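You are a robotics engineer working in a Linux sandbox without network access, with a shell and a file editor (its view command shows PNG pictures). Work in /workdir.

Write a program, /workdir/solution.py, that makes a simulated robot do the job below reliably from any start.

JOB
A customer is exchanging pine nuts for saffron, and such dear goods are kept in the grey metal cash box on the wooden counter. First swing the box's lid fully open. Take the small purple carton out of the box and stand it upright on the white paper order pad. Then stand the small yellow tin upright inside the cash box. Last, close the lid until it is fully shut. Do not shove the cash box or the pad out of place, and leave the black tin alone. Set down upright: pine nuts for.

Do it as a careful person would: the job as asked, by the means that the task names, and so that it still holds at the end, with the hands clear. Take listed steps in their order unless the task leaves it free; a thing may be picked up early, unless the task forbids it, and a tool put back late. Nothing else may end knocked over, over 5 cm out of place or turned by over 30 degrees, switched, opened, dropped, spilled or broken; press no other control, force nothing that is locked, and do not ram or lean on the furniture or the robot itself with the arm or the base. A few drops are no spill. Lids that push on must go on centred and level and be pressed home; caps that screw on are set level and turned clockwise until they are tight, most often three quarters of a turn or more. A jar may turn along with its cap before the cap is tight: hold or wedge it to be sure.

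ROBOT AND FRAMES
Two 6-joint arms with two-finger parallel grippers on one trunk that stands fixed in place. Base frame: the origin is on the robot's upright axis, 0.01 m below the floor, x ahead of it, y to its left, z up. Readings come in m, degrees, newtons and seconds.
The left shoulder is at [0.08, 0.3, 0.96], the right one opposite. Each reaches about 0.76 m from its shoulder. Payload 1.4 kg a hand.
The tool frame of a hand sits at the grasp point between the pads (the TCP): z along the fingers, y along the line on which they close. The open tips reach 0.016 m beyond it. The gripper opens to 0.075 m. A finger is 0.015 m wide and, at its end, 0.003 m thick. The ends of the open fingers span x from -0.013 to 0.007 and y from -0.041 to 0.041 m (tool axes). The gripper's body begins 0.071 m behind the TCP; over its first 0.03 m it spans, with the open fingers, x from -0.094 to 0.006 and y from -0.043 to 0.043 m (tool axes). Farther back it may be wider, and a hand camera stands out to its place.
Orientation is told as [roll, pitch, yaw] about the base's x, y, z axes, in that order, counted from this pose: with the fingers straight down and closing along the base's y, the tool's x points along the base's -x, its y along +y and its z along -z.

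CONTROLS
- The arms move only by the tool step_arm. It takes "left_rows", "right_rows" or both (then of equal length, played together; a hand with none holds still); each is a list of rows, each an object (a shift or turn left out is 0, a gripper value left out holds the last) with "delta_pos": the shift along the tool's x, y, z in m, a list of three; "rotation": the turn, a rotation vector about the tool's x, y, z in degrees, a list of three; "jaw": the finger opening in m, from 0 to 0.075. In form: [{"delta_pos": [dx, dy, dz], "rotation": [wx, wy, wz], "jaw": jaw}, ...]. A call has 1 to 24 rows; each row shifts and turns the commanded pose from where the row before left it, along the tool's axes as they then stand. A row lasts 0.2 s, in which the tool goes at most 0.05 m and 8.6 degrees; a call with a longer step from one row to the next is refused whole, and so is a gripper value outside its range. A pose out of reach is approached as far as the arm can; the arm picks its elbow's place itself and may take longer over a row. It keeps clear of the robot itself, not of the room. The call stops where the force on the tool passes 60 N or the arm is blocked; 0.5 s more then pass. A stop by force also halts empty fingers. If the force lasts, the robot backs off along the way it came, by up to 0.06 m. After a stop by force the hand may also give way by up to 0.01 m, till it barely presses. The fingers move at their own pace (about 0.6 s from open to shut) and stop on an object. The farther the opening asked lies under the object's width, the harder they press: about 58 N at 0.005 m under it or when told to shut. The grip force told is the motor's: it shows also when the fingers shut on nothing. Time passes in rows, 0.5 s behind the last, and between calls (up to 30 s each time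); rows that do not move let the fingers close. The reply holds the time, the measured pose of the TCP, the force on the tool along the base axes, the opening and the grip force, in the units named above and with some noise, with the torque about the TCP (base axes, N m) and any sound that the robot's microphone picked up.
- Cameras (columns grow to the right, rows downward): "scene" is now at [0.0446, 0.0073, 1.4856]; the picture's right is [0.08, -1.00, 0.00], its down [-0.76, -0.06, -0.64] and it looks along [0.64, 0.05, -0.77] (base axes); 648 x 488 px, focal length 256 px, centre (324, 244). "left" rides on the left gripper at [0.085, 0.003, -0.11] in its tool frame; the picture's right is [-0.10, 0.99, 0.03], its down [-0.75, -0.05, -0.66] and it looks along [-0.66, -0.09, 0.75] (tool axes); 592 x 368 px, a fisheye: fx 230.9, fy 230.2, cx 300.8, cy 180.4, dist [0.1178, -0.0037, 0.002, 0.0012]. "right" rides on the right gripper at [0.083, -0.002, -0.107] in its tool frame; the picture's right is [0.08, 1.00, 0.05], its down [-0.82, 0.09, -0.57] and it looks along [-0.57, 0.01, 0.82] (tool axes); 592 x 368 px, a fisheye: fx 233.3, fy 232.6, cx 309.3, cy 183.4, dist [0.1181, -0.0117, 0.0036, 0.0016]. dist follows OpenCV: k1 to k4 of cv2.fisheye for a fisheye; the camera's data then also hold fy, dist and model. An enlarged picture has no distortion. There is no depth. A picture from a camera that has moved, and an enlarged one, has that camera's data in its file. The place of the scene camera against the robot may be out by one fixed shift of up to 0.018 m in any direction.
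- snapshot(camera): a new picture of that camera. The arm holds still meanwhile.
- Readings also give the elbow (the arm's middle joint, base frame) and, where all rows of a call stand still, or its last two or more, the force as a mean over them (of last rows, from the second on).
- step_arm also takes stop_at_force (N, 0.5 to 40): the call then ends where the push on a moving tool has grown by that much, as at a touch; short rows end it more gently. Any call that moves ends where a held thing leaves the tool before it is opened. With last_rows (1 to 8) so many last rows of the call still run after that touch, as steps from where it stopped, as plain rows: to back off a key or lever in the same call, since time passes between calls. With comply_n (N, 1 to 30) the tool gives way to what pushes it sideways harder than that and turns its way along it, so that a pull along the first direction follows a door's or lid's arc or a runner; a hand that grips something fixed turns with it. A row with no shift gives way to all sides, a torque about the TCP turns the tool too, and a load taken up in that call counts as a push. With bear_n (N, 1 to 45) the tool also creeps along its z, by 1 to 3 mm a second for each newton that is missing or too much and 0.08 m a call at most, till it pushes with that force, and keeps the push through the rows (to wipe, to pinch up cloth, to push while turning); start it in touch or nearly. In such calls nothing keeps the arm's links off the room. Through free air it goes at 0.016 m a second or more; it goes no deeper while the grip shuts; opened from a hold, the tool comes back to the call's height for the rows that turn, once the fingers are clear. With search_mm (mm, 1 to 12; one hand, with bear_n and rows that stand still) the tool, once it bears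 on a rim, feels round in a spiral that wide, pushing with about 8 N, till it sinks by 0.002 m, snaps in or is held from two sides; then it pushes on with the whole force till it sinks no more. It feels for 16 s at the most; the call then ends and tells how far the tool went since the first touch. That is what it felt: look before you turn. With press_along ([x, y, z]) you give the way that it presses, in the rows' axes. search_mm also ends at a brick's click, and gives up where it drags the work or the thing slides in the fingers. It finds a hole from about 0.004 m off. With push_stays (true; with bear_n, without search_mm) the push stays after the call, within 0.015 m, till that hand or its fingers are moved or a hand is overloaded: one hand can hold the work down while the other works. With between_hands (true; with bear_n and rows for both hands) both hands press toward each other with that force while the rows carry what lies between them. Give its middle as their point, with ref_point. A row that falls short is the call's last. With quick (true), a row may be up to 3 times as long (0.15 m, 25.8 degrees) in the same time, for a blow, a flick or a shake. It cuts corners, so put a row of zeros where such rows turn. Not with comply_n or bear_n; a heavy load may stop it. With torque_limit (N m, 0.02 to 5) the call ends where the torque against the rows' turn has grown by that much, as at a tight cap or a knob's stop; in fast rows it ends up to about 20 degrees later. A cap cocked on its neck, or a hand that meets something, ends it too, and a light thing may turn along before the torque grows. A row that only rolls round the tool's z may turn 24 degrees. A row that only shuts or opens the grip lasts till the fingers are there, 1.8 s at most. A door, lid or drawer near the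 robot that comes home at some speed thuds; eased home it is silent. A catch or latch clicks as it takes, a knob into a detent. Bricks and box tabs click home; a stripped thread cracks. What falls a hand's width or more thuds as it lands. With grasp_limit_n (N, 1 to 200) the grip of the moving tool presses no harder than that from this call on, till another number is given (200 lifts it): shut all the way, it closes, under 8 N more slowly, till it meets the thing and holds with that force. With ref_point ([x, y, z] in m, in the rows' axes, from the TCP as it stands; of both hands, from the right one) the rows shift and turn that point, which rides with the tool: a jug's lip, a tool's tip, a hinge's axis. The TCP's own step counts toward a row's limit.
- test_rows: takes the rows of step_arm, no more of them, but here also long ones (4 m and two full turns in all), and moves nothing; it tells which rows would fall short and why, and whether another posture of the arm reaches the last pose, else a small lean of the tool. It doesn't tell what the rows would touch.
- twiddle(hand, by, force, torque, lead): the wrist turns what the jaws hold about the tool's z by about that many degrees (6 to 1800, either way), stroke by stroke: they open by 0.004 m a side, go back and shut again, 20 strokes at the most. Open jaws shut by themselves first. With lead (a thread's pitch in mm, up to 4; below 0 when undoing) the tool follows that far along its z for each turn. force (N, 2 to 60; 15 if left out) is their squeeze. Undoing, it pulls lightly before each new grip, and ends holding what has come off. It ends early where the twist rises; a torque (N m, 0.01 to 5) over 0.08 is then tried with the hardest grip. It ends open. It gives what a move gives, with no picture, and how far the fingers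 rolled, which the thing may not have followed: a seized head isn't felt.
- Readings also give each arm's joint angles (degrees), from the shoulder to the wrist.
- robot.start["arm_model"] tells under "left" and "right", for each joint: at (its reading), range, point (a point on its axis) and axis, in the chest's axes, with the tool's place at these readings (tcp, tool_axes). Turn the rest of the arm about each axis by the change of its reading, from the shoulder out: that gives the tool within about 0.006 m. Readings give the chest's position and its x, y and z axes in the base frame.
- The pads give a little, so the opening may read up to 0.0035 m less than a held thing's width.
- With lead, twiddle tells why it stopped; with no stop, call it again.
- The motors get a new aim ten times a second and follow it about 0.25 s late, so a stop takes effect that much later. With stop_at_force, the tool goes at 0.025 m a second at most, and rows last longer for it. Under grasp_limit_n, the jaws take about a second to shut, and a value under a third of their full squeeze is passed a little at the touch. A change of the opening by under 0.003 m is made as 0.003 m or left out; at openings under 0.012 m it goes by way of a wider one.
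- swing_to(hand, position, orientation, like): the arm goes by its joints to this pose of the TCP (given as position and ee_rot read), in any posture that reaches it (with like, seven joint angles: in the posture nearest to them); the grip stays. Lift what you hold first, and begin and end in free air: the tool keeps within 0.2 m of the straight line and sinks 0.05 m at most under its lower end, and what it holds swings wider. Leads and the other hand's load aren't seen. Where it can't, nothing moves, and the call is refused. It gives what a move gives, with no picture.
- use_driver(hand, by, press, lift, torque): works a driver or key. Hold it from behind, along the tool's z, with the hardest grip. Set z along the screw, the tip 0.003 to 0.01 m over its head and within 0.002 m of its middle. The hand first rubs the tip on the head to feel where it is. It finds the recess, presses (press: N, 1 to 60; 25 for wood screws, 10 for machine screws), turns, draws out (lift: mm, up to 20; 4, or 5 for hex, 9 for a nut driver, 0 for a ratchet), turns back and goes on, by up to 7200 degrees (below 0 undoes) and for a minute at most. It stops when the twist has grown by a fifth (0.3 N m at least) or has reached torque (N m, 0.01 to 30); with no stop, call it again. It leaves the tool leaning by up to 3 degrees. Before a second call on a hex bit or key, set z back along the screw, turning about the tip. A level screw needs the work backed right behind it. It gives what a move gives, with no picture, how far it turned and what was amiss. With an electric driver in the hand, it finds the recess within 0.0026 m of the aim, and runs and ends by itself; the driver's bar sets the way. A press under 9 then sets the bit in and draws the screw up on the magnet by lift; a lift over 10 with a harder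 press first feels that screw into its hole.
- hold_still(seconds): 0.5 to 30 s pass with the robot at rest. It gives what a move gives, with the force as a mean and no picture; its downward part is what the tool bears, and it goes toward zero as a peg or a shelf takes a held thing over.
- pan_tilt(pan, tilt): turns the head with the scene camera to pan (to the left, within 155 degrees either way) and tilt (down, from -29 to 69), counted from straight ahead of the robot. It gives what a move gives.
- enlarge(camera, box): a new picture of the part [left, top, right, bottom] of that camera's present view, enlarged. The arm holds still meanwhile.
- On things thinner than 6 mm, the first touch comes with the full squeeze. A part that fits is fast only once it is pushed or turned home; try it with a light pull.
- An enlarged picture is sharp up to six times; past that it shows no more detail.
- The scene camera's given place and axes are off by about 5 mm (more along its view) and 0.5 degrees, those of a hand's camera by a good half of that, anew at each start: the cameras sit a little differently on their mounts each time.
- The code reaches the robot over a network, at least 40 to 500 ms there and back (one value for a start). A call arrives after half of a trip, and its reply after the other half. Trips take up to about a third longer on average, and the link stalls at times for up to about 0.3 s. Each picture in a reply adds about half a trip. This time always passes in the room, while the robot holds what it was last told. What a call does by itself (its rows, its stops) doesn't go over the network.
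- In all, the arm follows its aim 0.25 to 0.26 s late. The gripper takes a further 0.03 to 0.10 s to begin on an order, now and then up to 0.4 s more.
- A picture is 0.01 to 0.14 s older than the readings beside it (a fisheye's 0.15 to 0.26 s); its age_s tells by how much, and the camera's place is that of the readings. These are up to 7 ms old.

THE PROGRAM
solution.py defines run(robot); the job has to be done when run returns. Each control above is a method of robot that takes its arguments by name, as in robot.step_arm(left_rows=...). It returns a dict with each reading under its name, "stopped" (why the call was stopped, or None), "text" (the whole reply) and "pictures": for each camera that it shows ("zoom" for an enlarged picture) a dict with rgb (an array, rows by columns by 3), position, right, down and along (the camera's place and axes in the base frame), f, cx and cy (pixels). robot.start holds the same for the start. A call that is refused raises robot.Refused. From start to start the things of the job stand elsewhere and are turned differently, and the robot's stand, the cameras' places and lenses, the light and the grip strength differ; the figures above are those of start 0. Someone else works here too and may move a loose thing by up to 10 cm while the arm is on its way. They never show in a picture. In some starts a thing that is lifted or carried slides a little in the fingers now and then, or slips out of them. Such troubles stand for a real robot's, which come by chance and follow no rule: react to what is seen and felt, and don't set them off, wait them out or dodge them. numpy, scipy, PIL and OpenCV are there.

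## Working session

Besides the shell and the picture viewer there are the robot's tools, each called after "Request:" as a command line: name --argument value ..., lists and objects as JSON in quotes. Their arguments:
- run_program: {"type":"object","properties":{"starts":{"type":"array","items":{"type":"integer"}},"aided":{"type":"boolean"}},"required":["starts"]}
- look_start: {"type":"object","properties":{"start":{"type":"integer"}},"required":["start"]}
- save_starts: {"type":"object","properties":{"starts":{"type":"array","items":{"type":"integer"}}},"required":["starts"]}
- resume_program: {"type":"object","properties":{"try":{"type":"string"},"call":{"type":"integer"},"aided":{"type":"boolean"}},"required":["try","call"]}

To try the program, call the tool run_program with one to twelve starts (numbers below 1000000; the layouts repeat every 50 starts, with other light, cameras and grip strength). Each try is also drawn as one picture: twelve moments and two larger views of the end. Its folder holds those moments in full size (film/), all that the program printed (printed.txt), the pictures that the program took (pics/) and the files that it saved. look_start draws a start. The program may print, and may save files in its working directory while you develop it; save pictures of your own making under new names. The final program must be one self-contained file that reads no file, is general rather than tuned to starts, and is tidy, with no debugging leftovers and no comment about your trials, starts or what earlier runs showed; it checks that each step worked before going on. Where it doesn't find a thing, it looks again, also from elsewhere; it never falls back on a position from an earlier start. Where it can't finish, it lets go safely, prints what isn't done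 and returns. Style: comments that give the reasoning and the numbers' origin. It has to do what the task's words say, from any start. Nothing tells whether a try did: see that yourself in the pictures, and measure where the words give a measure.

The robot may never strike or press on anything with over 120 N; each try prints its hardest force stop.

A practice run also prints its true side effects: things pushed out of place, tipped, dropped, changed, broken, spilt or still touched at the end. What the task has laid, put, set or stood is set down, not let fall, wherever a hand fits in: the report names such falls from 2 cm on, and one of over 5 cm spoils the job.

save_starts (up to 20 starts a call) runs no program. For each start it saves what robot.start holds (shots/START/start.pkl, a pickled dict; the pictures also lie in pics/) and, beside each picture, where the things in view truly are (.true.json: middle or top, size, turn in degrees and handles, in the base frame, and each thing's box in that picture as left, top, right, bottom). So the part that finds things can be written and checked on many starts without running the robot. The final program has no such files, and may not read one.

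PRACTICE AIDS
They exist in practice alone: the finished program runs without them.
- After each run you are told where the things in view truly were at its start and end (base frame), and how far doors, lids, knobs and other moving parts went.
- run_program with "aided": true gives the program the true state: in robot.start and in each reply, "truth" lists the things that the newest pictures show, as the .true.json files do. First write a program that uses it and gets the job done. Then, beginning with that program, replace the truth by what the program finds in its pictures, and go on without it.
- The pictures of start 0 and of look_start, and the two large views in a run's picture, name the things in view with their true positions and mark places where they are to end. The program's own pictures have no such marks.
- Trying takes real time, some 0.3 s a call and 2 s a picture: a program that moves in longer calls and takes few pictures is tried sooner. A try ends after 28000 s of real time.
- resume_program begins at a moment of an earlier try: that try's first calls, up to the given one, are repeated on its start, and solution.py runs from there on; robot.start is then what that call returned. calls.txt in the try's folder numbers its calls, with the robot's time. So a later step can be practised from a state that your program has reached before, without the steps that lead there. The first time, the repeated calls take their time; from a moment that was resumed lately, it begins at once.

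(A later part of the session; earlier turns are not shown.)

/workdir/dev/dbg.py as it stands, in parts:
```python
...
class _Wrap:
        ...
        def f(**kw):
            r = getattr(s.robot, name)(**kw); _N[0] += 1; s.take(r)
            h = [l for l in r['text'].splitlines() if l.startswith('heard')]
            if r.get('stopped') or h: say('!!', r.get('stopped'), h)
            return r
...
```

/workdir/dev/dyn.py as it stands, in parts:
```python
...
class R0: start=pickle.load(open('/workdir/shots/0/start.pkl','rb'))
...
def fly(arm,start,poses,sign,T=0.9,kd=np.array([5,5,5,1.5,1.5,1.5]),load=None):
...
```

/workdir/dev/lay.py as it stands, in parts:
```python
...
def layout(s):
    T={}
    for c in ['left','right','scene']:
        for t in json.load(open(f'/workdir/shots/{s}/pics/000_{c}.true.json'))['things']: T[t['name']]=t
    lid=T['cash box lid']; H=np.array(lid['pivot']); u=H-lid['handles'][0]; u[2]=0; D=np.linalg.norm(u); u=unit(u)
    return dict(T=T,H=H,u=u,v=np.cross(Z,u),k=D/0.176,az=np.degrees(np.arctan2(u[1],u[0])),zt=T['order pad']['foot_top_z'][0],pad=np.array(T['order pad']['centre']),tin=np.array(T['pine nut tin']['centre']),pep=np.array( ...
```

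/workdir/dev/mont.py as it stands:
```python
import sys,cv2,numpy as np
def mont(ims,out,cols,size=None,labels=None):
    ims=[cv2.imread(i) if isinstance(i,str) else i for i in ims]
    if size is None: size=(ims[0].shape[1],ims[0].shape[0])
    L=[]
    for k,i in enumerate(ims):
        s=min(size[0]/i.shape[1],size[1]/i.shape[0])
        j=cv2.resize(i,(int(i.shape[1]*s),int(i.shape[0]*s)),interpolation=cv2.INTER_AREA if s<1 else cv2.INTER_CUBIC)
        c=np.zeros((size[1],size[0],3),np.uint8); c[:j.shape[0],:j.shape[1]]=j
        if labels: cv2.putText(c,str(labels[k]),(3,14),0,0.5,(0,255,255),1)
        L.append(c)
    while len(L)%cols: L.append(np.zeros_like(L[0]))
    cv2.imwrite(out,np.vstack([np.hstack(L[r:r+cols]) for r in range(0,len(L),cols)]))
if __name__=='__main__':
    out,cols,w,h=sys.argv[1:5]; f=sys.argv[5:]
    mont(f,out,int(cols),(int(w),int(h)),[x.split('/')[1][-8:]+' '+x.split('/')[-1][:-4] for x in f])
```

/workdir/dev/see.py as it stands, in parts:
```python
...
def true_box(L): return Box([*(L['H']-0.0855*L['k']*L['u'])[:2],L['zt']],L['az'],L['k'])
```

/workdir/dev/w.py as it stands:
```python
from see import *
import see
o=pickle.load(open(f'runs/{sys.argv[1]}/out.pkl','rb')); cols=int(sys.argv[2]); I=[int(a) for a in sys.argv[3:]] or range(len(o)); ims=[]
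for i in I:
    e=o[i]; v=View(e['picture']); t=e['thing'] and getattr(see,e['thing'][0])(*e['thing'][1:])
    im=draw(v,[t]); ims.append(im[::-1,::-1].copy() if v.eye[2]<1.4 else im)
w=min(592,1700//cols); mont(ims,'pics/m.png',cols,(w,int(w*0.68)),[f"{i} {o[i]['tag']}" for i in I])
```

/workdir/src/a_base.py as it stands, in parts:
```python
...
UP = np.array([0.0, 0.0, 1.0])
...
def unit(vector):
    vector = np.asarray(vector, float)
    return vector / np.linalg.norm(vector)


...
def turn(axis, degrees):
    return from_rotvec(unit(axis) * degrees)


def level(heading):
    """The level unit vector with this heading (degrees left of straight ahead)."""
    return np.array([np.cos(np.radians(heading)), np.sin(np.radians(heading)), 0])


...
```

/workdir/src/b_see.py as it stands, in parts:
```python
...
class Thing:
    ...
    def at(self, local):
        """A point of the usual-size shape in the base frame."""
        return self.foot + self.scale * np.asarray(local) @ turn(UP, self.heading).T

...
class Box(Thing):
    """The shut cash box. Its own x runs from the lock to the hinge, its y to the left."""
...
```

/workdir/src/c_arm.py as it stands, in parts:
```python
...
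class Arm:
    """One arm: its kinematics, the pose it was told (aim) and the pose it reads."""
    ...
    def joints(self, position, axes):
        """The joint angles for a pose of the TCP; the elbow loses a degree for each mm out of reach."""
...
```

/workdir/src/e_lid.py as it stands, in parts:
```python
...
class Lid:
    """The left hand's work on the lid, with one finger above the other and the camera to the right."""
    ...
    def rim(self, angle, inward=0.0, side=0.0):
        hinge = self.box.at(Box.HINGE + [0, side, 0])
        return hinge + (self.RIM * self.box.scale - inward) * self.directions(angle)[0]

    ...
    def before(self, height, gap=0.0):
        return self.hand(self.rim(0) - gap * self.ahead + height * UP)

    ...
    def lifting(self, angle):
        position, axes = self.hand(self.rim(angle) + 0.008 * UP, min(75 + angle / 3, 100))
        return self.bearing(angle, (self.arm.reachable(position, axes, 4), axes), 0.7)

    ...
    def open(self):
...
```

```bash
cd /workdir; cat > dev/l.sh <<'E'
# logs of a run, without the lines that match a pattern
cd /workdir; for r in runs/$1*; do echo "== $r"; grep -v '^ ' $r/log.txt | grep -v "${2:-see }" | sed 's/lid 105.0 box/B/; s/  */ /g; s/\[ /[/g; s/ \]/]/g' | cut -c1-${3:-190}; done
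E
sh dev/l.sh 031_start6 'see lock' 130; sh dev/l.sh 031_start26 'see lock' 130
```

```text
== runs/031_start6
#7 see order pad [0.566 -0.226 0.9] -18.13 1.02 score 0.8083 || lid -0.0 box 0,0 y0 t0 carton [0.489, 0.04, 0.942] t0 y111 tin [0.
#10 see cash box [0.509 0.049 0.9] 21.13 0.9881 score 0.8917 || lid -0.0 box 0,0 y0 t0
#13 see yellow tin [0.398 -0.22 0.9] 0 0.9853 score 0.875 || lid -0.0 box 0,0 y0 t0
#13 lid plan -25 0.1285 || lid -0.0 box 0,0 y0 t0
#19 lock shift [0. 0. 16.7] 0.5909 || lid -0.0 box 0,0 y0 t0
#47 touched 1.6 [1.3 -1.1 -3.] || lid -0.0 box 2,0 y0 t0 carton [0.491, 0.04, 0.942] t0 y111
#50 lock shift [0. 0. 1.667] 0.5365 || lid -0.0 box 2,0 y0 t0
#50 touch height -0.02669 || lid -0.0 box 2,0 y0 t0
#53 FLICK 0.13 0.06591 [-5.2 -1. -3.8] || lid 22.3 box 2,0 y0 t0
#54 arc 30 [-6.1 -5. -13.4] || lid 30.9 box 4,-1 y1 t0 carton [0.493, 0.039, 0.942] t0 y112
#55 arc 45 [-5.5 -3.9 -5.8] || lid 45.4 box 4,-1 y1 t0
#56 arc 60 [-4.6 -1.6 1.2] || lid 60.4 box 4,-1 y1 t0
#57 arc 70 [-3.6 -0.6 1.5] || lid 70.1 box 4,-1 y1 t0
#58 arc 76 [-3.2 -0.7 -0.4] || lid 75.6 box 4,-1 y1 t0
#59 arc 100 [-3.6 -0.5 2.2] || B 4,-1 y1 t0
#61 !! None ['heard: thud, thud, thud, thud'] || lid 0.0 box 4,-1 y1 t0 carton [0.65, 0.327, 0.026] t90 y-146
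#62 pushed [-41.7 -38.3 0.] || lid 0.0 box 4,-1 y1 t0
#64 wood behind 0.9997 || lid -0.0 box 4,-1 y1 t0
#70 lock shift [-15.6 40.4 18.3] 0.3772 || lid -0.0 box 4,-1 y1 t0
#76 touched 0.8 [-32.3 -12.4 2.3] || lid -0.0 box 4,-1 y1 t0
#79 lock shift [8.4 -21.8 21.7] 0.2626 || lid -0.0 box 4,-1 y1 t0
#79 touch height -0.01969 || lid -0.0 box 4,-1 y1 t0
#83 FLICK 0.13 0.07171 [-1.7 -1.9 5.4] || lid -0.0 box 4,-1 y1 t0
#84 arc 30 [-0.2 0.3 -6.9] || lid -0.0 box 4,-1 y1 t0
#85 arc 45 [-1. -0.8 -6.6] || lid -0.0 box 4,-1 y1 t0
#86 arc 60 [-2.1 0.7 -1.9] || lid -0.0 box 4,-1 y1 t0
#87 arc 70 [-2.1 1. -3.5] || lid -0.0 box 4,-1 y1 t0
#88 arc 76 [-2. 1.6 -2.7] || lid -0.0 box 4,-1 y1 t0
#89 arc 100 [-3.2 1.5 -0.1] || lid -0.0 box 4,-1 y1 t0
#92 pushed [0. 0. 0.] || lid -0.0 box 4,-1 y1 t0
#94 wood behind 0.9996 || lid -0.0 box 4,-1 y1 t0
#100 lock shift [-16.8 43.5 20.] 0.3897 || lid -0.0 box 4,-1 y1 t0
#112 touched 0.6 [-19.7 -7.4 2.6] || lid -0.0 box 4,-1 y1 t0
#115 lock shift [-8.4 21.8 -3.3] 0.2675 || lid -0.0 box 4,-1 y1 t0
#115 touch height -0.01939 || lid -0.0 box 4,-1 y1 t0
#119 FLICK 0.149 0.06861 [-4.1 -0.1 3.1] || lid -0.0 box 4,-1 y1 t0
#120 arc 30 [-1. 0.8 -4.9] || lid -0.0 box 4,-1 y1 t0
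#121 arc 45 [-1.5 -0.9 -10.1] || lid -0.0 box 4,-1 y1 t0
#122 arc 60 [-2.2 2. -1.5] || lid -0.0 box 4,-1 y1 t0
#123 arc 70 [-2. 2.3 -3.9] || lid -0.0 box 4,-1 y1 t0
#124 arc 76 [-2.3 0.5 -4.3] || lid -0.0 box 4,-1 y1 t0
#125 arc 100 [-2.2 1.4 0.6] || lid -0.0 box 4,-1 y1 t0
#128 pushed [0. 0. 0.] || lid -0.0 box 4,-1 y1 t0
#130 wood behind 0.999 || lid -0.0 box 4,-1 y1 t0
#131 range [[25.5 -12.8 87. 74.6 3.1 -5.2]
Traceback (most recent call last):
<run_path>.Failure: the left arm cannot reach that far

#131 end || lid -0.0 box 4,-1 y1 t0
== runs/031_start26
#7 see order pad [0.684 -0.136 0.9] -2.403 0.9578 score 0.9667 || lid -0.0 box 0,0 y0 t0 carton [0.563, 0.147, 0.924] t0 y88 tin [
#10 see cash box [0.554 0.142 0.9] -1.943 0.9028 score 0.675 || lid -0.0 box 0,0 y0 t0
#13 see yellow tin [0.442 -0.122 0.9] 0 1.029 score 0.8833 || lid -0.0 box 0,0 y0 t0
#13 lid plan -5 0.1581 || lid -0.0 box 0,0 y0 t0
#18 lock shift [-0.2 -5. 11.7] 0.8458 || lid -0.0 box 0,0 y0 t0
#54 touched 1.8 [21.5 -2.1 3.7] || lid -0.0 box 2,0 y0 t0 carton [0.551, 0.093, 0.924] t0 y87
#57 lock shift [0.3 10. -10.] 0.6408 || lid -0.0 box 2,0 y0 t0
#57 touch height -0.008331 || lid -0.0 box 2,0 y0 t0
#60 FLICK 0.13 0.07147 [-3.5 -1.1 2.6] || lid 24.4 box -1,0 y0 t0 carton [0.548, 0.094, 0.924] t0 y87
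#61 arc 30 [-5.1 -1.7 -7.] || lid 31.7 box -1,0 y0 t0 carton [0.549, 0.093, 0.924] t0 y87
#62 arc 45 [-3.9 -1.5 1.7] || lid 45.6 box -1,0 y0 t0
#63 arc 60 [-4.2 -1.1 9.7] || lid 59.4 box -1,0 y0 t0
#64 arc 70 [-5. -1.9 8.9] || lid 68.0 box -1,0 y0 t0
#65 arc 76 [-5.7 -1.3 10.3] || lid 73.5 box -1,0 y0 t0
#66 arc 100 [-3.9 -0.3 9.8] || B 73,-13 y4 t69 carton [0.828, 0.098, 0.924] t96 y95
#69 pushed [-41.7 -36.7 0.] || B 72,-13 y4 t69 carton [0.82, 0.1, 0.922] t96 y96
#71 wood behind 0.08473 || B 72,-13 y4 t69
#86 see yellow tin [0.442 -0.123 0.9] 0 1.023 score 0.85 || B 72,-13 y4 t69
#86 plan direct inf inf None None None || B 72,-13 y4 t69
Traceback (most recent call last):
<run_path>.Failure: no hand can bring the purple carton to its place

#86 end || B 72,-13 y4 t69
```

```bash
cd /workdir; ls runs/031_start6/film runs/031_start26/film | head -20; python dev/mont.py pics/m.png 4 400 300 $(ls runs/031_start6/film/* | sed -n '2,9p') $(ls runs/031_start26/film/* | sed -n '5,8p')
```

```text
runs/031_start26/film:
00_0s.png
01_9s.png
02_15s.png
03_26s.png
04_37s.png
05_48s.png
06_65s.png
07_68s.png
08_74s.png
09_82s.png
10_103s.png
11_117s.png

runs/031_start6/film:
00_0s.png
01_11s.png
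02_20s.png
03_36s.png
04_47s.png
```

View /workdir/pics/m.png

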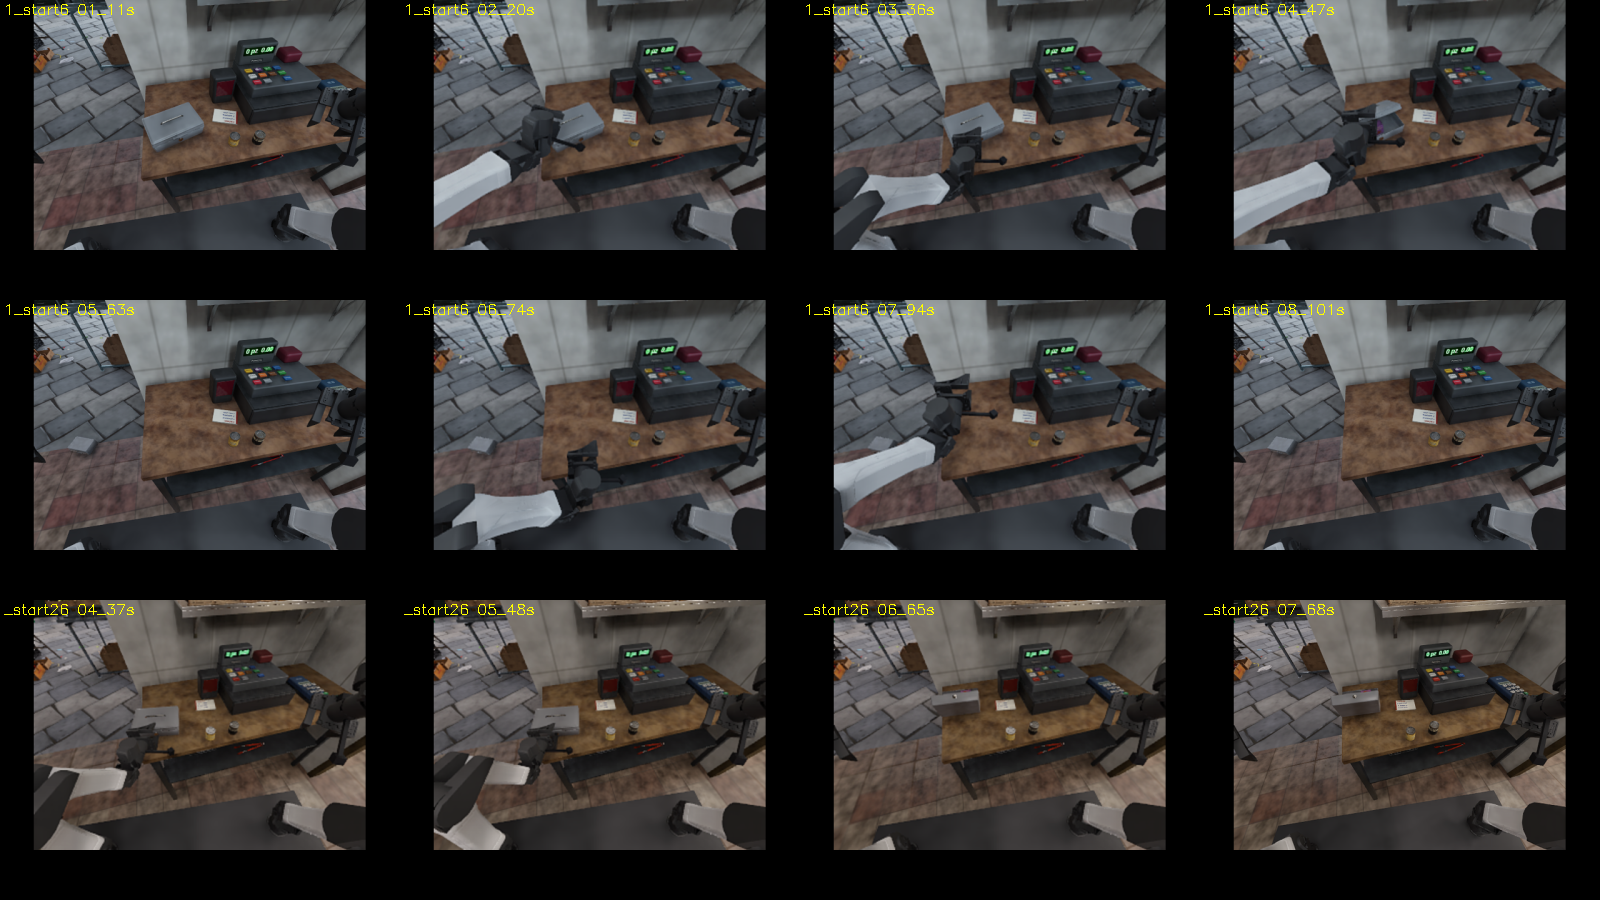

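```bash
cd /workdir; for r in 024 025 026 027 028; do for d in runs/${r}_*; do echo "== $d"; grep -v '^ \|see \|lock\|touch\|plan' $d/log.txt | sed 's/  */ /g; s/ carton.*//' | sed -n '4,12p' | cut -c1-110; done; done; sed -n '/def open/,/def close/p' runs/028_start2/solution.py | tail -32
```

```text
== runs/024_start0
#40 FLICK 0.149 0.04 0 35 slack 39.87 moved 0.1461 [-3.1 -0.5 11.5] heard: click || lid -0.0 box 1,-2 y0 t0
#59 !! None ['heard: click'] || lid -0.0 box 9,-4 y0 t0
#59 FLICK 0.149 0.1 0 38 slack 39.53 moved 8.206 [ 0.7 -1.8 3. ] heard: click || lid -0.0 box 9,-4 y0 t0
#78 !! None ['heard: click'] || lid -0.0 box 14,-6 y0 t0
#78 FLICK 0.149 0.16 0 20 slack 38.88 moved 5.239 [-5.1 1.6 6.6] heard: click || lid -0.0 box 14,-6 y0 t0
#98 !! None ['heard: click'] || lid -0.0 box 17,-8 y1 t0
#98 FLICK 0.12 0.08 0 20 slack 39.21 moved 3.26 [ 2.8 -0.2 -6.6] heard: click || lid -0.0 box 17,-8 y1 t0
#118 !! None ['heard: click'] || lid -0.0 box 18,-9 y2 t0
#118 FLICK 0.11 0.1 15 22 slack 47.68 moved 1.135 [0.2 2.7 4.4] heard: click || lid -0.0 box 18,-9 y2 t0
== runs/024_start3
#51 FLICK 0.149 0.04 0 35 slack 41.97 moved -0.02182 [-5.2 -3.5 3.8] heard: click || lid -0.0 box 17,-4 y2 t0
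#64 FLICK 0.149 0.1 0 38 slack 41.45 moved 14.04 [-1. 5.1 -5. ] || lid 29.8 box 31,-2 y0 t0
#65 !! None ['heard: click'] || lid 0.0 box 33,-3 y1 t0
#78 !! None ['heard: click'] || lid -0.0 box 46,-3 y1 t0
#78 FLICK 0.149 0.16 0 20 slack 40.27 moved 13 [-0.3 -1.7 3.8] heard: click || lid -0.0 box 46,-3 y1 t0
#90 FLICK 0.12 0.08 0 20 slack 40.42 moved 3.977 [-4.9 -2.2 -7.4] || lid 16.0 box 50,-4 y2 t0
#91 !! None ['heard: click'] || lid -0.0 box 50,-4 y2 t0
#105 FLICK 0.11 0.1 15 22 slack 49.34 moved 3.955 [-10.6 -2.1 -16.9] || lid 14.7 box 54,-6 y3 t0
#106 !! None ['heard: click'] || lid 0.0 box 54,-6 y3 t0
== runs/025_start0
#73 FLICK 0.13 0 z0 -0.032 moved 6 [ -3. 6.1 -20.4] || lid 9.3 box 16,0 y-2 t0
#74 !! None ['heard: click'] || lid -0.0 box 20,-4 y0 t0
#90 FLICK 0.149 0 z0 -0.028 moved 0 [ -5.6 -2.9 -18.7] || lid 10.3 box 27,-7 y1 t0
#91 !! None ['heard: click'] || lid -0.0 box 27,-7 y1 t0
#109 FLICK 0.06 20 z0 0.001 moved 2 [-7.5 -2.3 -5.8] || lid -0.0 box 42,-11 y2 t0
#128 FLICK 0.08 20 z0 -0.033 moved 2 [ -7.4 7.3 -28.6] || lid 7.2 box 44,-12 y3 t0
#129 !! None ['heard: click'] || lid -0.0 box 44,-12 y3 t0
#146 FLICK 0.1 20 z0 0.001 moved 1 [-4.1 2.5 2.1] || lid -0.0 box 58,-17 y5 t0
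#147 end || lid -0.0 box 58,-17 y5 t0
== runs/025_start2
#118 !! None ['heard: click'] || lid -0.0 box 71,-19 y-6 t0
#118 FLICK 0.149 0 z0 -0.002 moved -0 [ -7.4 -5.5 -20.6] click || lid -0.0 box 71,-19 y-6 t0
#131 FLICK 0.06 20 z0 -0.039 moved 8 [-0.3 3.7 -2.4] || lid -0.0 box 81,-22 y-7 t0
#153 FLICK 0.08 20 z0 -0.002 moved 8 [-2. -0. 2.3] || lid -0.0 box 102,-29 y-8 t0
#172 FLICK 0.1 20 z0 -0.040 moved 8 [-1.8 3.3 11.2] || lid -0.0 box 121,-35 y-8 t0
#173 end || lid -0.0 box 121,-35 y-8 t0
== runs/025_start3
#89 FLICK 0.13 0 z0 -0.028 moved 4 [ -4.7 -3.5 -15.2] || lid 10.4 box 21,-7 y4 t0
#90 !! None ['heard: click'] || lid -0.0 box 21,-7 y4 t0
#106 !! None ['heard: click'] || lid -0.0 box 23,-7 y4 t0
#106 FLICK 0.149 0 z0 -0.028 moved -1 [-3.9 0.1 -0.4] click || lid -0.0 box 23,-7 y4 t0
#122 FLICK 0.06 20 z0 -0.028 moved 0 [-10.2 -2.2 -44.2] || lid 0.1 box 27,-8 y4 t0
#138 FLICK 0.08 20 z0 -0.030 moved 5 [-1. 4. 0.4] || lid -0.0 box 34,-8 y4 t0
#152 FLICK 0.1 20 z0 0.012 moved 1 [-6.4 0.4 -1. ] || lid -0.0 box 46,-8 y5 t0
#153 end || lid -0.0 box 46,-8 y5 t0
== runs/025_start5
#144 skip || lid -0.0 box 0,0 y0 t0
#167 skip || lid -0.0 box 0,0 y0 t0
#190 skip || lid -0.0 box 0,0 y0 t0
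#213 skip || lid -0.0 box 0,0 y0 t0
#213 end || lid -0.0 box 0,0 y0 t0
== runs/025_start7
#80 FLICK 0.13 0 z0 -0.030 moved 5 [-4.1 1.4 -6.7] || lid 13.8 box 16,-2 y1 t0
#81 !! None ['heard: click'] || lid 0.0 box 18,-3 y1 t0
#96 FLICK 0.149 0 z0 -0.032 moved 3 [-6.5 -1.1 -5.7] || lid 14.4 box 21,-3 y0 t0
#97 !! None ['heard: click'] || lid 0.0 box 22,-3 y1 t0
#112 FLICK 0.06 20 z0 -0.033 moved 4 [ -8.3 -5.2 -20.9] || lid 9.8 box 28,-1 y0 t0
#113 !! None ['heard: click'] || lid 0.0 box 28,-1 y0 t0
#129 FLICK 0.08 20 z0 -0.030 moved 4 [ -6.7 -1.2 -15.6] || lid 10.6 box 35,-3 y0 t0
#130 !! None ['heard: click'] || lid -0.0 box 35,-3 y0 t0
#147 FLICK 0.1 20 z0 -0.032 moved 3 [ -7.9 -3.1 -15.4] || lid 11.0 box 40,-4 y1 t0
== runs/025_start8
#75 FLICK 0.13 0 z0 0.000 moved -1 [ -8. -6.4 -12.8] click || lid -0.0 box 26,0 y3 t0
#85 FLICK 0.149 0 z0 -0.044 moved 0 [-3.7 2.6 5.1] || lid -0.0 box 28,0 y3 t0
#109 skip || lid -0.0 box 40,-2 y5 t0
#127 FLICK 0.08 20 z0 -0.041 moved 4 [-0.7 0.7 5.6] || lid -0.0 box 59,3 y2 t0
#151 skip || lid -0.0 box 70,2 y4 t0
#151 end || lid -0.0 box 70,2 y4 t0
== runs/026_start2
#13 end || lid -0.0 box 0,0 y0 t0
== runs/026_start5
#13 end || lid -0.0 box 0,0 y0 t0
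== runs/027_start2
#44 arc 60 [-3.2 1.4 -1.1] || lid -0.0 box 5,-2 y0 t0
#45 arc 70 [-2.2 1.9 -1.2] || lid -0.0 box 5,-2 y0 t0
#46 arc 75 [-3. 3.1 3.8] || lid -0.0 box 5,-2 y0 t0
#47 arc 80 [-3.1 1.7 4.1] || lid -0.0 box 5,-2 y0 t0
#48 arc 85 [-3.3 1.5 3.9] || lid -0.0 box 5,-2 y0 t0
#49 arc 90 [-3.3 0.9 4.5] || lid -0.0 box 5,-2 y0 t0
#50 arc 100 [-3.4 2.9 4.4] || lid -0.0 box 5,-2 y0 t0
Traceback (most recent call last):
AttributeError: 'NoneType' object has no attribute 'middle'
== runs/027_start5
#52 arc 60 [-3.2 -0.3 -2.2] || lid 49.0 box 9,-1 y2 t0
#53 arc 70 [-4. 0.4 -5.1] || lid 52.2 box 9,-1 y2 t0
#54 arc 75 [-4.2 1.3 -2.6] || lid 57.7 box 9,-1 y2 t0
#55 arc 80 [-4.1 1.5 -0.5] || lid 63.2 box 10,-1 y2 t0
#56 arc 85 [-3.7 1.8 1.2] || lid 68.6 box 10,-1 y2 t0
#57 arc 90 [-3.7 1.3 2.5] || lid 73.7 box 10,-1 y2 t0
#58 arc 100 [-4.1 0.6 2.8] || lid 105.0 box 12,0 y2 t6
#69 pinched 0 || lid 105.0 box 9,-1 y1 t0
#70 pull 90 [ 3.1 0.4 -4.3] 0 || lid 105.0 box 9,-1 y1 t0
== runs/028_start2
#50 in 48 [ -5.4 0.8 -11.3] || lid 34.5 box 30,-8 y-2 t0
#51 in 55 [-7.2 0.6 11.7] || lid 45.9 box 30,-8 y-2 t0
#52 in 62 [-8.4 0.6 24. ] || lid 54.2 box 30,-8 y-2 t0
#53 in 66 [-6.8 0.1 17.1] || lid 56.8 box 30,-8 y-2 t0
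#58 pinched 0.0106 [-3.4 2. 10.7] || lid 59.8 box 30,-8 y-2 t0
#61 !! None ['heard: click'] || lid -0.0 box 31,-8 y-2 t0
#61 carry 75 [-4.4 2.2 5.3] 0 || lid -0.0 box 31,-8 y-2 t0
#62 carry 90 [-4. 2.7 5.7] 0 || lid -0.0 box 31,-8 y-2 t0
#63 carry 95 [-3.6 2.1 6.2] 0 || lid -0.0 box 31,-8 y-2 t0
== runs/028_start4
#40 in 48 [-5.7 -2. 12.5] || lid 47.1 box 7,-1 y1 t0
#41 in 55 [ -3.8 -2.3 -20.4] || lid 33.8 box 7,-1 y1 t0
#42 in 62 [ -4.2 -3.6 -18.7] || lid 40.7 box 7,-1 y1 t0
#43 in 66 [ -1.3 -11.2 -30.9] || lid 42.5 box 7,-1 y1 t0
#48 pinched 0.0333 [ -1.4 -7. -16.6] || lid 49.7 box 16,2 y-2 t0
#51 carry 75 [ -0.8 -1.6 -20. ] 0.0241 || lid 53.3 box 45,12 y-13 t0
#52 carry 90 [-4.3 -7. 1.2] 0.0118 || lid 69.2 box 53,14 y-16 t0
#53 carry 95 [ -6. -10.4 4.8] 0.0129 || lid 73.7 box 53,14 y-16 t0
#54 carry 100 [ -6.7 -14.2 9.2] 0.0144 || lid 78.6 box 53,14 y-16 t0
            self.get_under_lip(gap)
            if self.flick(stroke, pitch):
                break
            arm.move(*self.before(-0.02), step=0.01)
            gap = 0.012
        note("flick", arm.look(), None, 0)
        for angles in ((22, 26, 30), (35, 40)):
            arm.follow([self.lifting(angle) for angle in angles], step=0.01)
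            say("arc", angles[-1], (arm.position - arm.aim) * 1000)
        self.box = self.box.moved(0.005 * self.ahead + 0.005 * UP)
        for angle, inward, side in ((48, 0.008, 0), (55, 0.02, 0), (62, 0.028, 0), (66, 0.02, self.side)):
            arm.move(*self.hand(self.rim(angle, inward, side), 75 + angle / 3), step=0.01)
            say("in", angle, (arm.position - arm.aim) * 1000)
        arm.move(*self.gripping(self.GRIP_AT, 0.03), jaw=0.045, step=0.012)
        note("pre", arm.look(), None, 0)
        arm.move(*self.gripping(self.GRIP_AT), jaw=0, step=0.004, grasp_limit_n=12)
        arm.set_jaws(0)
        say("pinched", arm.width, (arm.position - arm.aim) * 1000)
        note("pinch", arm.look(), None, 0)
        for angles in ((66, 70, 75), (80, 85, 90), (95,), (100,), (103,)):
            if arm.slack([self.gripping(angles[-1])]) < 0:
                break
            arm.follow([self.gripping(angle) for angle in angles], step=0.008)
            self.left_at = angles[-1]
            say("carry", angles[-1], (arm.position - arm.aim) * 1000, arm.width)
        note("top", arm.look(), None, 0)
        arm.set_jaws(0.05)
        say("released", (arm.position - arm.aim) * 1000)
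        arm.shift(-0.07 * arm.aim_axes[:, 2], step=0.015)
        arm.park()

    def close(self):
```

```bash
cd /workdir; sh dev/l.sh 031_start4 'see \|lock\| go \|arc\|lowered\|risen\|released' 150 | sed 's/|| B [-0-9,]* y[-0-9]* t0//';  sh dev/l.sh 031_start19 'see \|lock\| go \|arc\|lowered\|risen\|released' 150 | sed 's/|| B [-0-9,]* y[-0-9]* t0//'
```

```text
== runs/031_start4
#13 lid plan -5 0.1675 || lid -0.0 box 0,0 y0 t0
#42 touched 1.8 [-2.2 -1.7 0.] || lid -0.0 box 2,0 y0 t0 carton [0.628, 0.111, 0.944] t0 y90
#45 touch height -0.02362 || lid -0.0 box 2,0 y0 t0
#48 FLICK 0.13 0.05808 [-5.4 -2.1 -18.5] || lid 18.3 box 1,0 y0 t0 carton [0.628, 0.112, 0.944] t0 y90
#57 pushed [1.667 0. 0.] 
#59 wood behind 0 
#63 plan direct inf 86.5 ('left', 0.06363682430468888) [65.3 12. 93.6 0.1 55.] [50.3 2. 93.6 0. 55.] 
#66 sight [-9.9 -21.4 18.1] -0.3888 0.6056 0.5083 
#66 offset [-9.9 -21.4 18.1] 
#69 sight [-4.7 11.2 5.5] -0.1999 0.4802 0.4417 
#83 down [-0.631 -0.003 -1.197] 
#86 gripped 0.0659 0.06364  carton [0.628, 0.114, 0.944] t0 y91
#87 holding 0.0659  carton [0.627, 0.114, 1.04] t0 y91
#88 holding 0.0659  carton [0.478, 0.008, 1.034] t1 y90
#107 held up [2.8 3.9 4.2 3.5 4.4 2.9 4.4 7.9 11.6 15.6]  carton [0.484, 0.01, 0.94] t0 y90
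#107 standing [5. -3.4 -6.4] 
#115 plan direct 55 54.99 ('right', 0.0668547275207399) [49.7 1.3 93.9 0.4 55.] [65.7 -6.4 94.7 45. 55.] 
#118 sight [-12.5 0.9 14.1] -0.3477 0.5919 0.5917 
#118 offset [-12.5 0.9 14.1] 
#121 sight [-0.103 -0.233 0.995] -0.5111 0.8554 0.875 
#135 held up [-7.1 -3.7 -5.8 -5. -3.8 -2.7 -2.4 -1.4 1.6 1.9 1.9 2.4 4.6 6.1] 
#138 sight [-0.079 -0.227 0.17] -0.6836 0.9024 0.9167 
#146 held up [-1.8 -0.3 0.3 3.5 3.1 3.8 6.7 10.6] 
#149 sight [1.092 -0.719 -0.457] -0.6388 0.883 0.875 
#163 held up [-4.7 -0. 1. 1.4 2.2 2.4 4.2 5.1 5. 6.4 9.] 
#166 sight [-0.319 0.437 -0.379] -0.2411 0.8156 0.75 
#177 held up [2.9 6.4 7.3 6.4 5.9 6.8 8.5 11.2 14.6 18.4] 
#180 sight [1.099 -1.692 0.378] -0.7533 0.8765 0.9 
#192 held up [-4.1 -3. -0.8 0.2 1. 3.9 4. 3.3 5.8 7.2 9.]  carton [0.484, 0.009, 0.94] t0 y90
#198 plan direct 49 49.33 ('right', 0.06686219212828536) [49.7 1. 93.9 0.6 55.] [65.7 -6.4 94.7 45. 55.] 
#201 sight [0.431 -0.153 -0.213] -0.496 0.6486 0.55 
#201 offset [-12.1 0.8 13.9] 
#204 sight [-0.339 -0.27 0.219] -0.2459 0.7296 0.7 
#219 down [0.25 0.323 -0.866] 
#222 gripped 0.0662 0.06686  carton [0.483, 0.008, 0.94] t0 y90
#223 holding 0.0662  carton [0.482, 0.006, 1.029] t2 y90
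#224 holding 0.0662  carton [0.624, -0.072, 1.047] t2 y135
#237 held up [-14. -14.3 -13.8 -14.7 -12.4 -9.3 -5.4 -2.]  carton [0.646, -0.065, 0.949] t1 y135
#237 standing [4.4 1.1 0.] 
#248 plan direct 26 26.31 ('left', 0.04737226651590731) [50.6 -11.7 93.9 -15. 55.] [64.3 17.5 94.3 -0. 55.] 
#252 sight [5.2 2.8 -5.] 0 0.5209 0.4667 
#252 offset [-9.5 -7.4 18.5] 
#255 sight [1.916 0.585 0.932] 0 0.8201 0.9667 
#268 down [-0.645 -0.569 -0.813] 
#271 gripped 0.0437 0.04737  tin [0.493, -0.118, 0.939] t0 y5
#272 holding 0.0437  tin [0.491, -0.116, 1.038] t1 y5
#273 holding 0.0437  tin [0.627, 0.17, 1.047] t2 y21
#292 held up [-2.1 0.3 -0.2 0.7 1.2 3.6 4.3 5.9 5.4 9.4 13.5]  tin [0.632, 0.169, 0.945] t3 y21
#292 standing [4.2 -1.1 -8.5] 
#299 pinch plan 5 0 96 6.37 
#303 pinched 0.0207 [0.6 -2.3 -6.7]  tin [0.635, 0.168, 0.944] t0 y21
#304 !! stopped in row 5 (left hand): the held thing left the tool; the commanded pose is now the measured one []  tin [0.634, 0.168, 0.
#308 wood behind 0 
#308 pinch plan 5 0.02 96 5.624 
#312 pinched 0.0211 [-0.9 -3.3 -2.2] || B 5,0 y0 t1 tin [0.636, 0.169, 0.946] t1 y20
#313 !! stopped in row 4 (left hand): the held thing left the tool; the commanded pose is now the measured one []  tin [0.636, 0.169, 0.
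#317 wood behind 0 
#317 pinch plan 5 0.09 96 6.68 
#321 pinched 0.0152 [-0.7 -5.2 -2.4] || B 9,2 y-2 t1 tin [0.639, 0.171, 0.945] t1 y19
#322 !! stopped in row 6 (left hand): the held thing left the tool; the commanded pose is now the measured one []  tin [0.639, 0.171, 0
#326 wood behind 0 
#326 pinch plan 5 0.05 96 -9.505 
#330 pinched 0.0152 [-6.8 -0.2 0.5]  tin [0.64, 0.171, 0.944] t0 y18
#331 pulled 0.0033 || lid 64.7 box 10,3 y-2 t0
#335 low || lid 4.9 box 9,3 y-2 t0 tin [0.64, 0.171, 0.944] t0 y19
#336 !! None ['heard: click'] || lid -0.0 box 9,3 y-2 t0
#336 out heard: click || lid -0.0 box 9,3 y-2 t0
#340 wood behind 1 || lid -0.0 box 9,3 y-2 t0
#340 end || lid -0.0 box 9,3 y-2 t0
== runs/031_start19
#13 lid plan -15 0.004279 || lid -0.0 box 0,0 y0 t0
#13 plan direct 0 0.2682 ('right', 0.046472490456699704) [41.4 5. 93.8 45. 25.] [45.1 -5.8 93.8 30. 25.] || lid -0.0 box 0,0 y0 t0
#17 sight [4. -0. 18.9] 0 0.7807 0.8083 || lid -0.0 box 0,0 y0 t0
#17 offset [4. -0. 18.9] || lid -0.0 box 0,0 y0 t0
#20 sight [3.3 -1. -1.8] 0 0.8054 0.85 || lid -0.0 box 0,0 y0 t0
#34 down [0.203 -0.271 0.841] || lid -0.0 box 0,0 y0 t0
#37 gripped 0.0448 0.04647 || lid -0.0 box 0,0 y0 t0 tin [0.418, 0.05, 0.937] t2 y-56
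#38 holding 0.0448 || lid -0.0 box 0,0 y0 t0 tin [0.401, 0.034, 1.02] t2 y-56
#39 holding 0.0448 || lid -0.0 box 0,0 y0 t0 tin [0.453, -0.056, 1.022] t2 y-71
#54 held up [-8.7 -8.1 -8.7 -7.5 -5.5 -1.5 2.4 6.1] || lid -0.0 box 0,0 y0 t0 tin [0.459, -0.055, 0.936] t1 y-72
#54 standing [3. 1.6 0.1] || lid -0.0 box 0,0 y0 t0
#61 lid plan -5 0.0309 || lid -0.0 box 0,0 y0 t0
#100 touched 0.8 [17.6 4.2 -2.5] || lid -0.0 box 1,0 y0 t0 carton [0.548, 0.113, 0.941] t0 y104
#103 touch height -0.01783 || lid -0.0 box 1,0 y0 t0
#107 !! None ['heard: click'] || lid -0.0 box 0,0 y0 t0 carton [0.548, 0.112, 0.941] t0 y104
#107 FLICK 0.13 0.07897 [-2.3 -8.1 11.4] || lid -0.0 box 0,0 y0 t0
#116 pushed [1.667 0. 0.] || lid -0.0 box 0,0 y0 t0
#118 wood behind 0.9995 || lid -0.0 box 0,0 y0 t0
#149 touched 1 [0.1 -2.5 -2.] || lid -0.0 box 1,0 y0 t0
#152 touch height -0.02563 || lid -0.0 box 1,0 y0 t0
#155 !! None ['heard: click'] || lid -0.0 box 0,0 y0 t0 carton [0.548, 0.113, 0.941] t0 y104
#155 FLICK 0.13 0.07837 [-4.1 -3.6 10.7] || lid -0.0 box 0,0 y0 t0
#164 pushed [-1.667 0. 0.] || lid -0.0 box 0,0 y0 t0
#166 wood behind 0.9967 || lid -0.0 box 0,0 y0 t0
#199 touched 2.6 [4.4 -3.1 -1.2] || lid -0.0 box 3,0 y0 t0 carton [0.55, 0.113, 0.941] t0 y104
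#202 touch height -0.02323 || lid -0.0 box 3,0 y0 t0
#205 !! None ['heard: click'] || lid -0.0 box 4,1 y0 t0 carton [0.552, 0.113, 0.941] t0 y104
#205 FLICK 0.149 0.07327 [-1.8 -7.5 5.6] || lid -0.0 box 4,1 y0 t0
#214 pushed [5. 0. 0.] || lid -0.0 box 4,1 y0 t0
#216 wood behind 1 || lid -0.0 box 4,1 y0 t0
#247 touched 2.6 [-0.1 -4.7 -0.3] || lid -0.0 box 6,1 y1 t0 carton [0.554, 0.113, 0.941] t0 y105
#250 touch height -0.02393 || lid -0.0 box 6,1 y1 t0
#254 FLICK 0.12 0.05877 [-1.6 -9.7 -9.1] || lid 19.1 box 7,0 y1 t0 carton [0.555, 0.112, 0.941] t0 y105
#263 pushed [3.3 -1.7 0.] 
#265 wood behind 0 
#269 plan direct 45 35.72 ('left', 0.06626810496606542) [55.3 11.1 93.8 14.5 39.] [40.9 5.8 93.8 -30. 39.] 
#272 sight [1.7 5.1 12.5] 1.39 0.9149 0.975 
#272 offset [1.7 5.1 12.5] 
#275 sight [2.2 2. 0.6] 0.3678 0.8754 0.9583 
#288 down [0.461 -0.364 1.913] 
#291 gripped 0.0675 0.06627  carton [0.554, 0.116, 0.941] t0 y104
#292 holding 0.0675  carton [0.556, 0.115, 1.044] t1 y104
#293 holding 0.0675  carton [0.409, 0.06, 1.033] t1 y60
#312 held up [1.9 1.3 4.3 4.6 4.8 5. 5.5 8.8 11.5 14.6]  carton [0.416, 0.058, 0.937] t0 y57
#312 standing [6.5 -4.7 -7.4] 
#320 plan direct 18 18.23 ('right', 0.03466240417884575) [41. 5.9 93.7 56.7 32.] [53.9 -16.1 94.5 0. 32.] 
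#324 sight [-0.6 2.6 -2.8] 0.7106 0.8346 0.6833 
#324 offset [6.6 1.6 14.3] 
#327 sight [1.393 0.137 -1.89] 0.2305 0.9512 0.8167 
#342 down [0.282 0.963 -1.125] 
#345 gripped 0.0356 0.03466  carton [0.412, 0.059, 0.937] t1 y57
#346 holding 0.0356  carton [0.412, 0.058, 1.034] t1 y57
#347 holding 0.0353  carton [0.538, -0.153, 1.041] t6 y1
#363 held up [-9.1 -8. -7.4 -8.4 -7.9 -5.9 -2.7 -1. 1.2 4.7]  carton [0.542, -0.156, 0.945] t1 y0
#363 standing [3.1 1.2 -5.3] 
#374 plan direct 7 6.524 ('left', 0.046561360418953104) [45.2 -6. 93.8 -45. 39.] [56.3 11.1 94.2 0. 39.] 
#378 sight [-1.2 7.1 0.9] 0 0.8121 0.65 
#378 offset [2.7 14.2 14.1] 
#381 sight [3.8 0.6 -3.8] 0 0.8093 0.8833 
#396 down [0.04 -0.449 0.586] 
#399 gripped 0.0454 0.04656  tin [0.461, -0.053, 0.936] t0 y-72
#400 holding 0.0454  tin [0.459, -0.051, 1.031] t0 y-71
#401 holding 0.0445  tin [0.573, 0.119, 1.039] t2 y-20
#414 held up [-10.3 -11.2 -9.4 -8.9 -5.6 -2.4 1.3]  tin [0.584, 0.122, 0.941] t2 y-19
#414 standing [5.3 -2.8 3.3] 
#421 pinch plan -15 0 78 25.55 
#425 pinched 0.0129 [-4. -5. 5.3] 
#426 pulled 0.0109 || lid 62.7 box 7,0 y1 t0
#430 low || lid 9.0 box 7,0 y1 t0
#431 !! None ['heard: click'] || lid -0.0 box 7,0 y1 t0
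#431 out heard: click || lid -0.0 box 7,0 y1 t0
#435 wood behind 0.9997 || lid -0.0 box 7,0 y1 t0
#435 end || lid -0.0 box 7,0 y1 t0
```

```bash
cd /workdir; grep -h 'FLICK\|plan -\|plan 5' runs/031_start29/log.txt runs/031_start33/log.txt | cut -c1-90; cat > dev/t20.py <<'E'
from dyn import *
import dyn
dyn.say=lambda *a:None
arm=Arm(R0,'left')
def sim(s,skew,stroke,pitch,lean=0.04,hold=15,fwd=0):
    L=layout(s); box=true_box(L); lid=Lid(arm,None,box); lid.skew=skew; ahead=lid.ahead; left=level(box.heading+90)
    st=lid.before(-0.035); top=(st[0]+stroke*unit(UP+lean*ahead),turn(left,pitch)@st[1]); h=lid.lifting(hold); h=(h[0]+fwd*ahead,h[1])
    tr=fly(arm,st,[top,h],np.sign(st[1][2,1]),load=lid.rim(0)[2])-box.at(Box.HINGE)
    z=tr[:,2]; r=np.where(z>0,np.hypot(tr@ahead,z),-tr@ahead)-lid.RIM*box.scale; n=z.argmax(); f=lambda a,zz:np.interp(zz,z[:n+1],a[:n+1],right=np.nan)
    print(s,skew,stroke,pitch,'q',np.round(arm.joints(*st)),'out',np.round(f(r,[0,.02,.04,.06])*1000),f'max {r.max()*1000:.0f} min {r.min()*1000:.0f} end {r[-1]*1000:.0f} side {(tr@left).min()*1000:.0f} {(tr@left).max()*1000:.0f} v {f(np.gradient(z)/.004,0):.2f} top {z.max():.3f}')
if __name__=='__main__':
    for s,k in ((1,-5),(2,-5),(4,-5),(6,-25),(26,-5),(33,-25),(19,-5),(19,-15),(19,-25)): sim(s,k,.13,0)
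    sim(19,-5,.149,0); sim(19,-5,.12,15)
E
python dev/t20.py; python - <<'E'
import pickle
print([(i,e['tag']) for i,e in enumerate(pickle.load(open('/workdir/runs/031_start19/out.pkl','rb'))) if e['tag']=='lock'])
E
python dev/w.py 031_start19 3 8 10 14
```

```text
#24 lid plan -25 0.01572 || lid -0.0 box 0,0 y0 t0
#78 lid plan -5 0.04288 || lid -0.0 box 0,0 y0 t0
#117 FLICK 0.13 0.05188 [ -6.   -0.5 -24.4] || lid 15.2 box 1,-1 y1 t0 carton [0.644, 0.09
#13 lid plan -25 0.01455 || lid -0.0 box 0,0 y0 t0
#63 lid plan -15 0.0757 || lid -0.0 box 0,0 y0 t0
#103 FLICK 0.13 0.06051 [-1.5 -2.  -7.5] || lid 22.3 box 4,0 y1 t0
#223 pinch plan -25 0 78 24.98 || lid 105.0 box 4,0 y1 t0
1 -5 0.13 0 q [ -46.   16.  144.  -55.   46. -101.] out [-2. -3. -2.  2.] max 37 min -3 end 1 side -6 8 v 0.70 top 0.137
2 -5 0.13 0 q [ -4.  15. 143. -58. -14. -88.] out [-2. -4. -3.  0.] max 38 min -4 end 2 side -0 2 v 0.71 top 0.139
4 -5 0.13 0 q [-12.  21. 133. -54.   7. -91.] out [-2. -4. -3.  1.] max 39 min -4 end 1 side -1 3 v 0.69 top 0.138
6 -25 0.13 0 q [-48.  14. 144. -54.  43. -99.] out [-2. -3. -1.  4.] max 42 min -5 end -1 side -7 10 v 0.71 top 0.137
26 -5 0.13 0 q [-17.  18. 148. -66.   9. -92.] out [-2. -3. -2.  2.] max 44 min -3 end 1 side -2 4 v 0.73 top 0.143
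33 -25 0.13 0 q [-42.  21. 134. -53.  37. -98.] out [-2. -3. -1.  4.] max 41 min -5 end -1 side -6 10 v 0.69 top 0.135
19 -5 0.13 0 q [ -36.   16.  141.  -54.   44. -100.] out [-2. -3. -1.  3.] max 41 min -3 end 1 side -6 8 v 0.70 top 0.136
19 -15 0.13 0 q [-31.  15. 145. -58.  30. -96.] out [-2. -3. -2.  3.] max 44 min -3 end 0 side -5 8 v 0.71 top 0.140
19 -25 0.13 0 q [-25.  15. 146. -60.  14. -92.] out [-2. -3. -2.  3.] max 45 min -3 end -1 side -5 8 v 0.72 top 0.141
19 -5 0.149 0 q [ -36.   16.  141.  -54.   44. -100.] out [-2. -3. -2.  2.] max 58 min -3 end 1 side -7 10 v 0.75 top 0.160
19 -5 0.12 15 q [ -36.   16.  141.  -54.   44. -100.] out [-5. -7. -6. -2.] max 56 min -7 end 1 side -15 13 v 0.78 top 0.159
[(7, 'lock'), (8, 'lock'), (9, 'lock'), (10, 'lock'), (11, 'lock'), (12, 'lock'), (13, 'lock'), (14, 'lock')]
```

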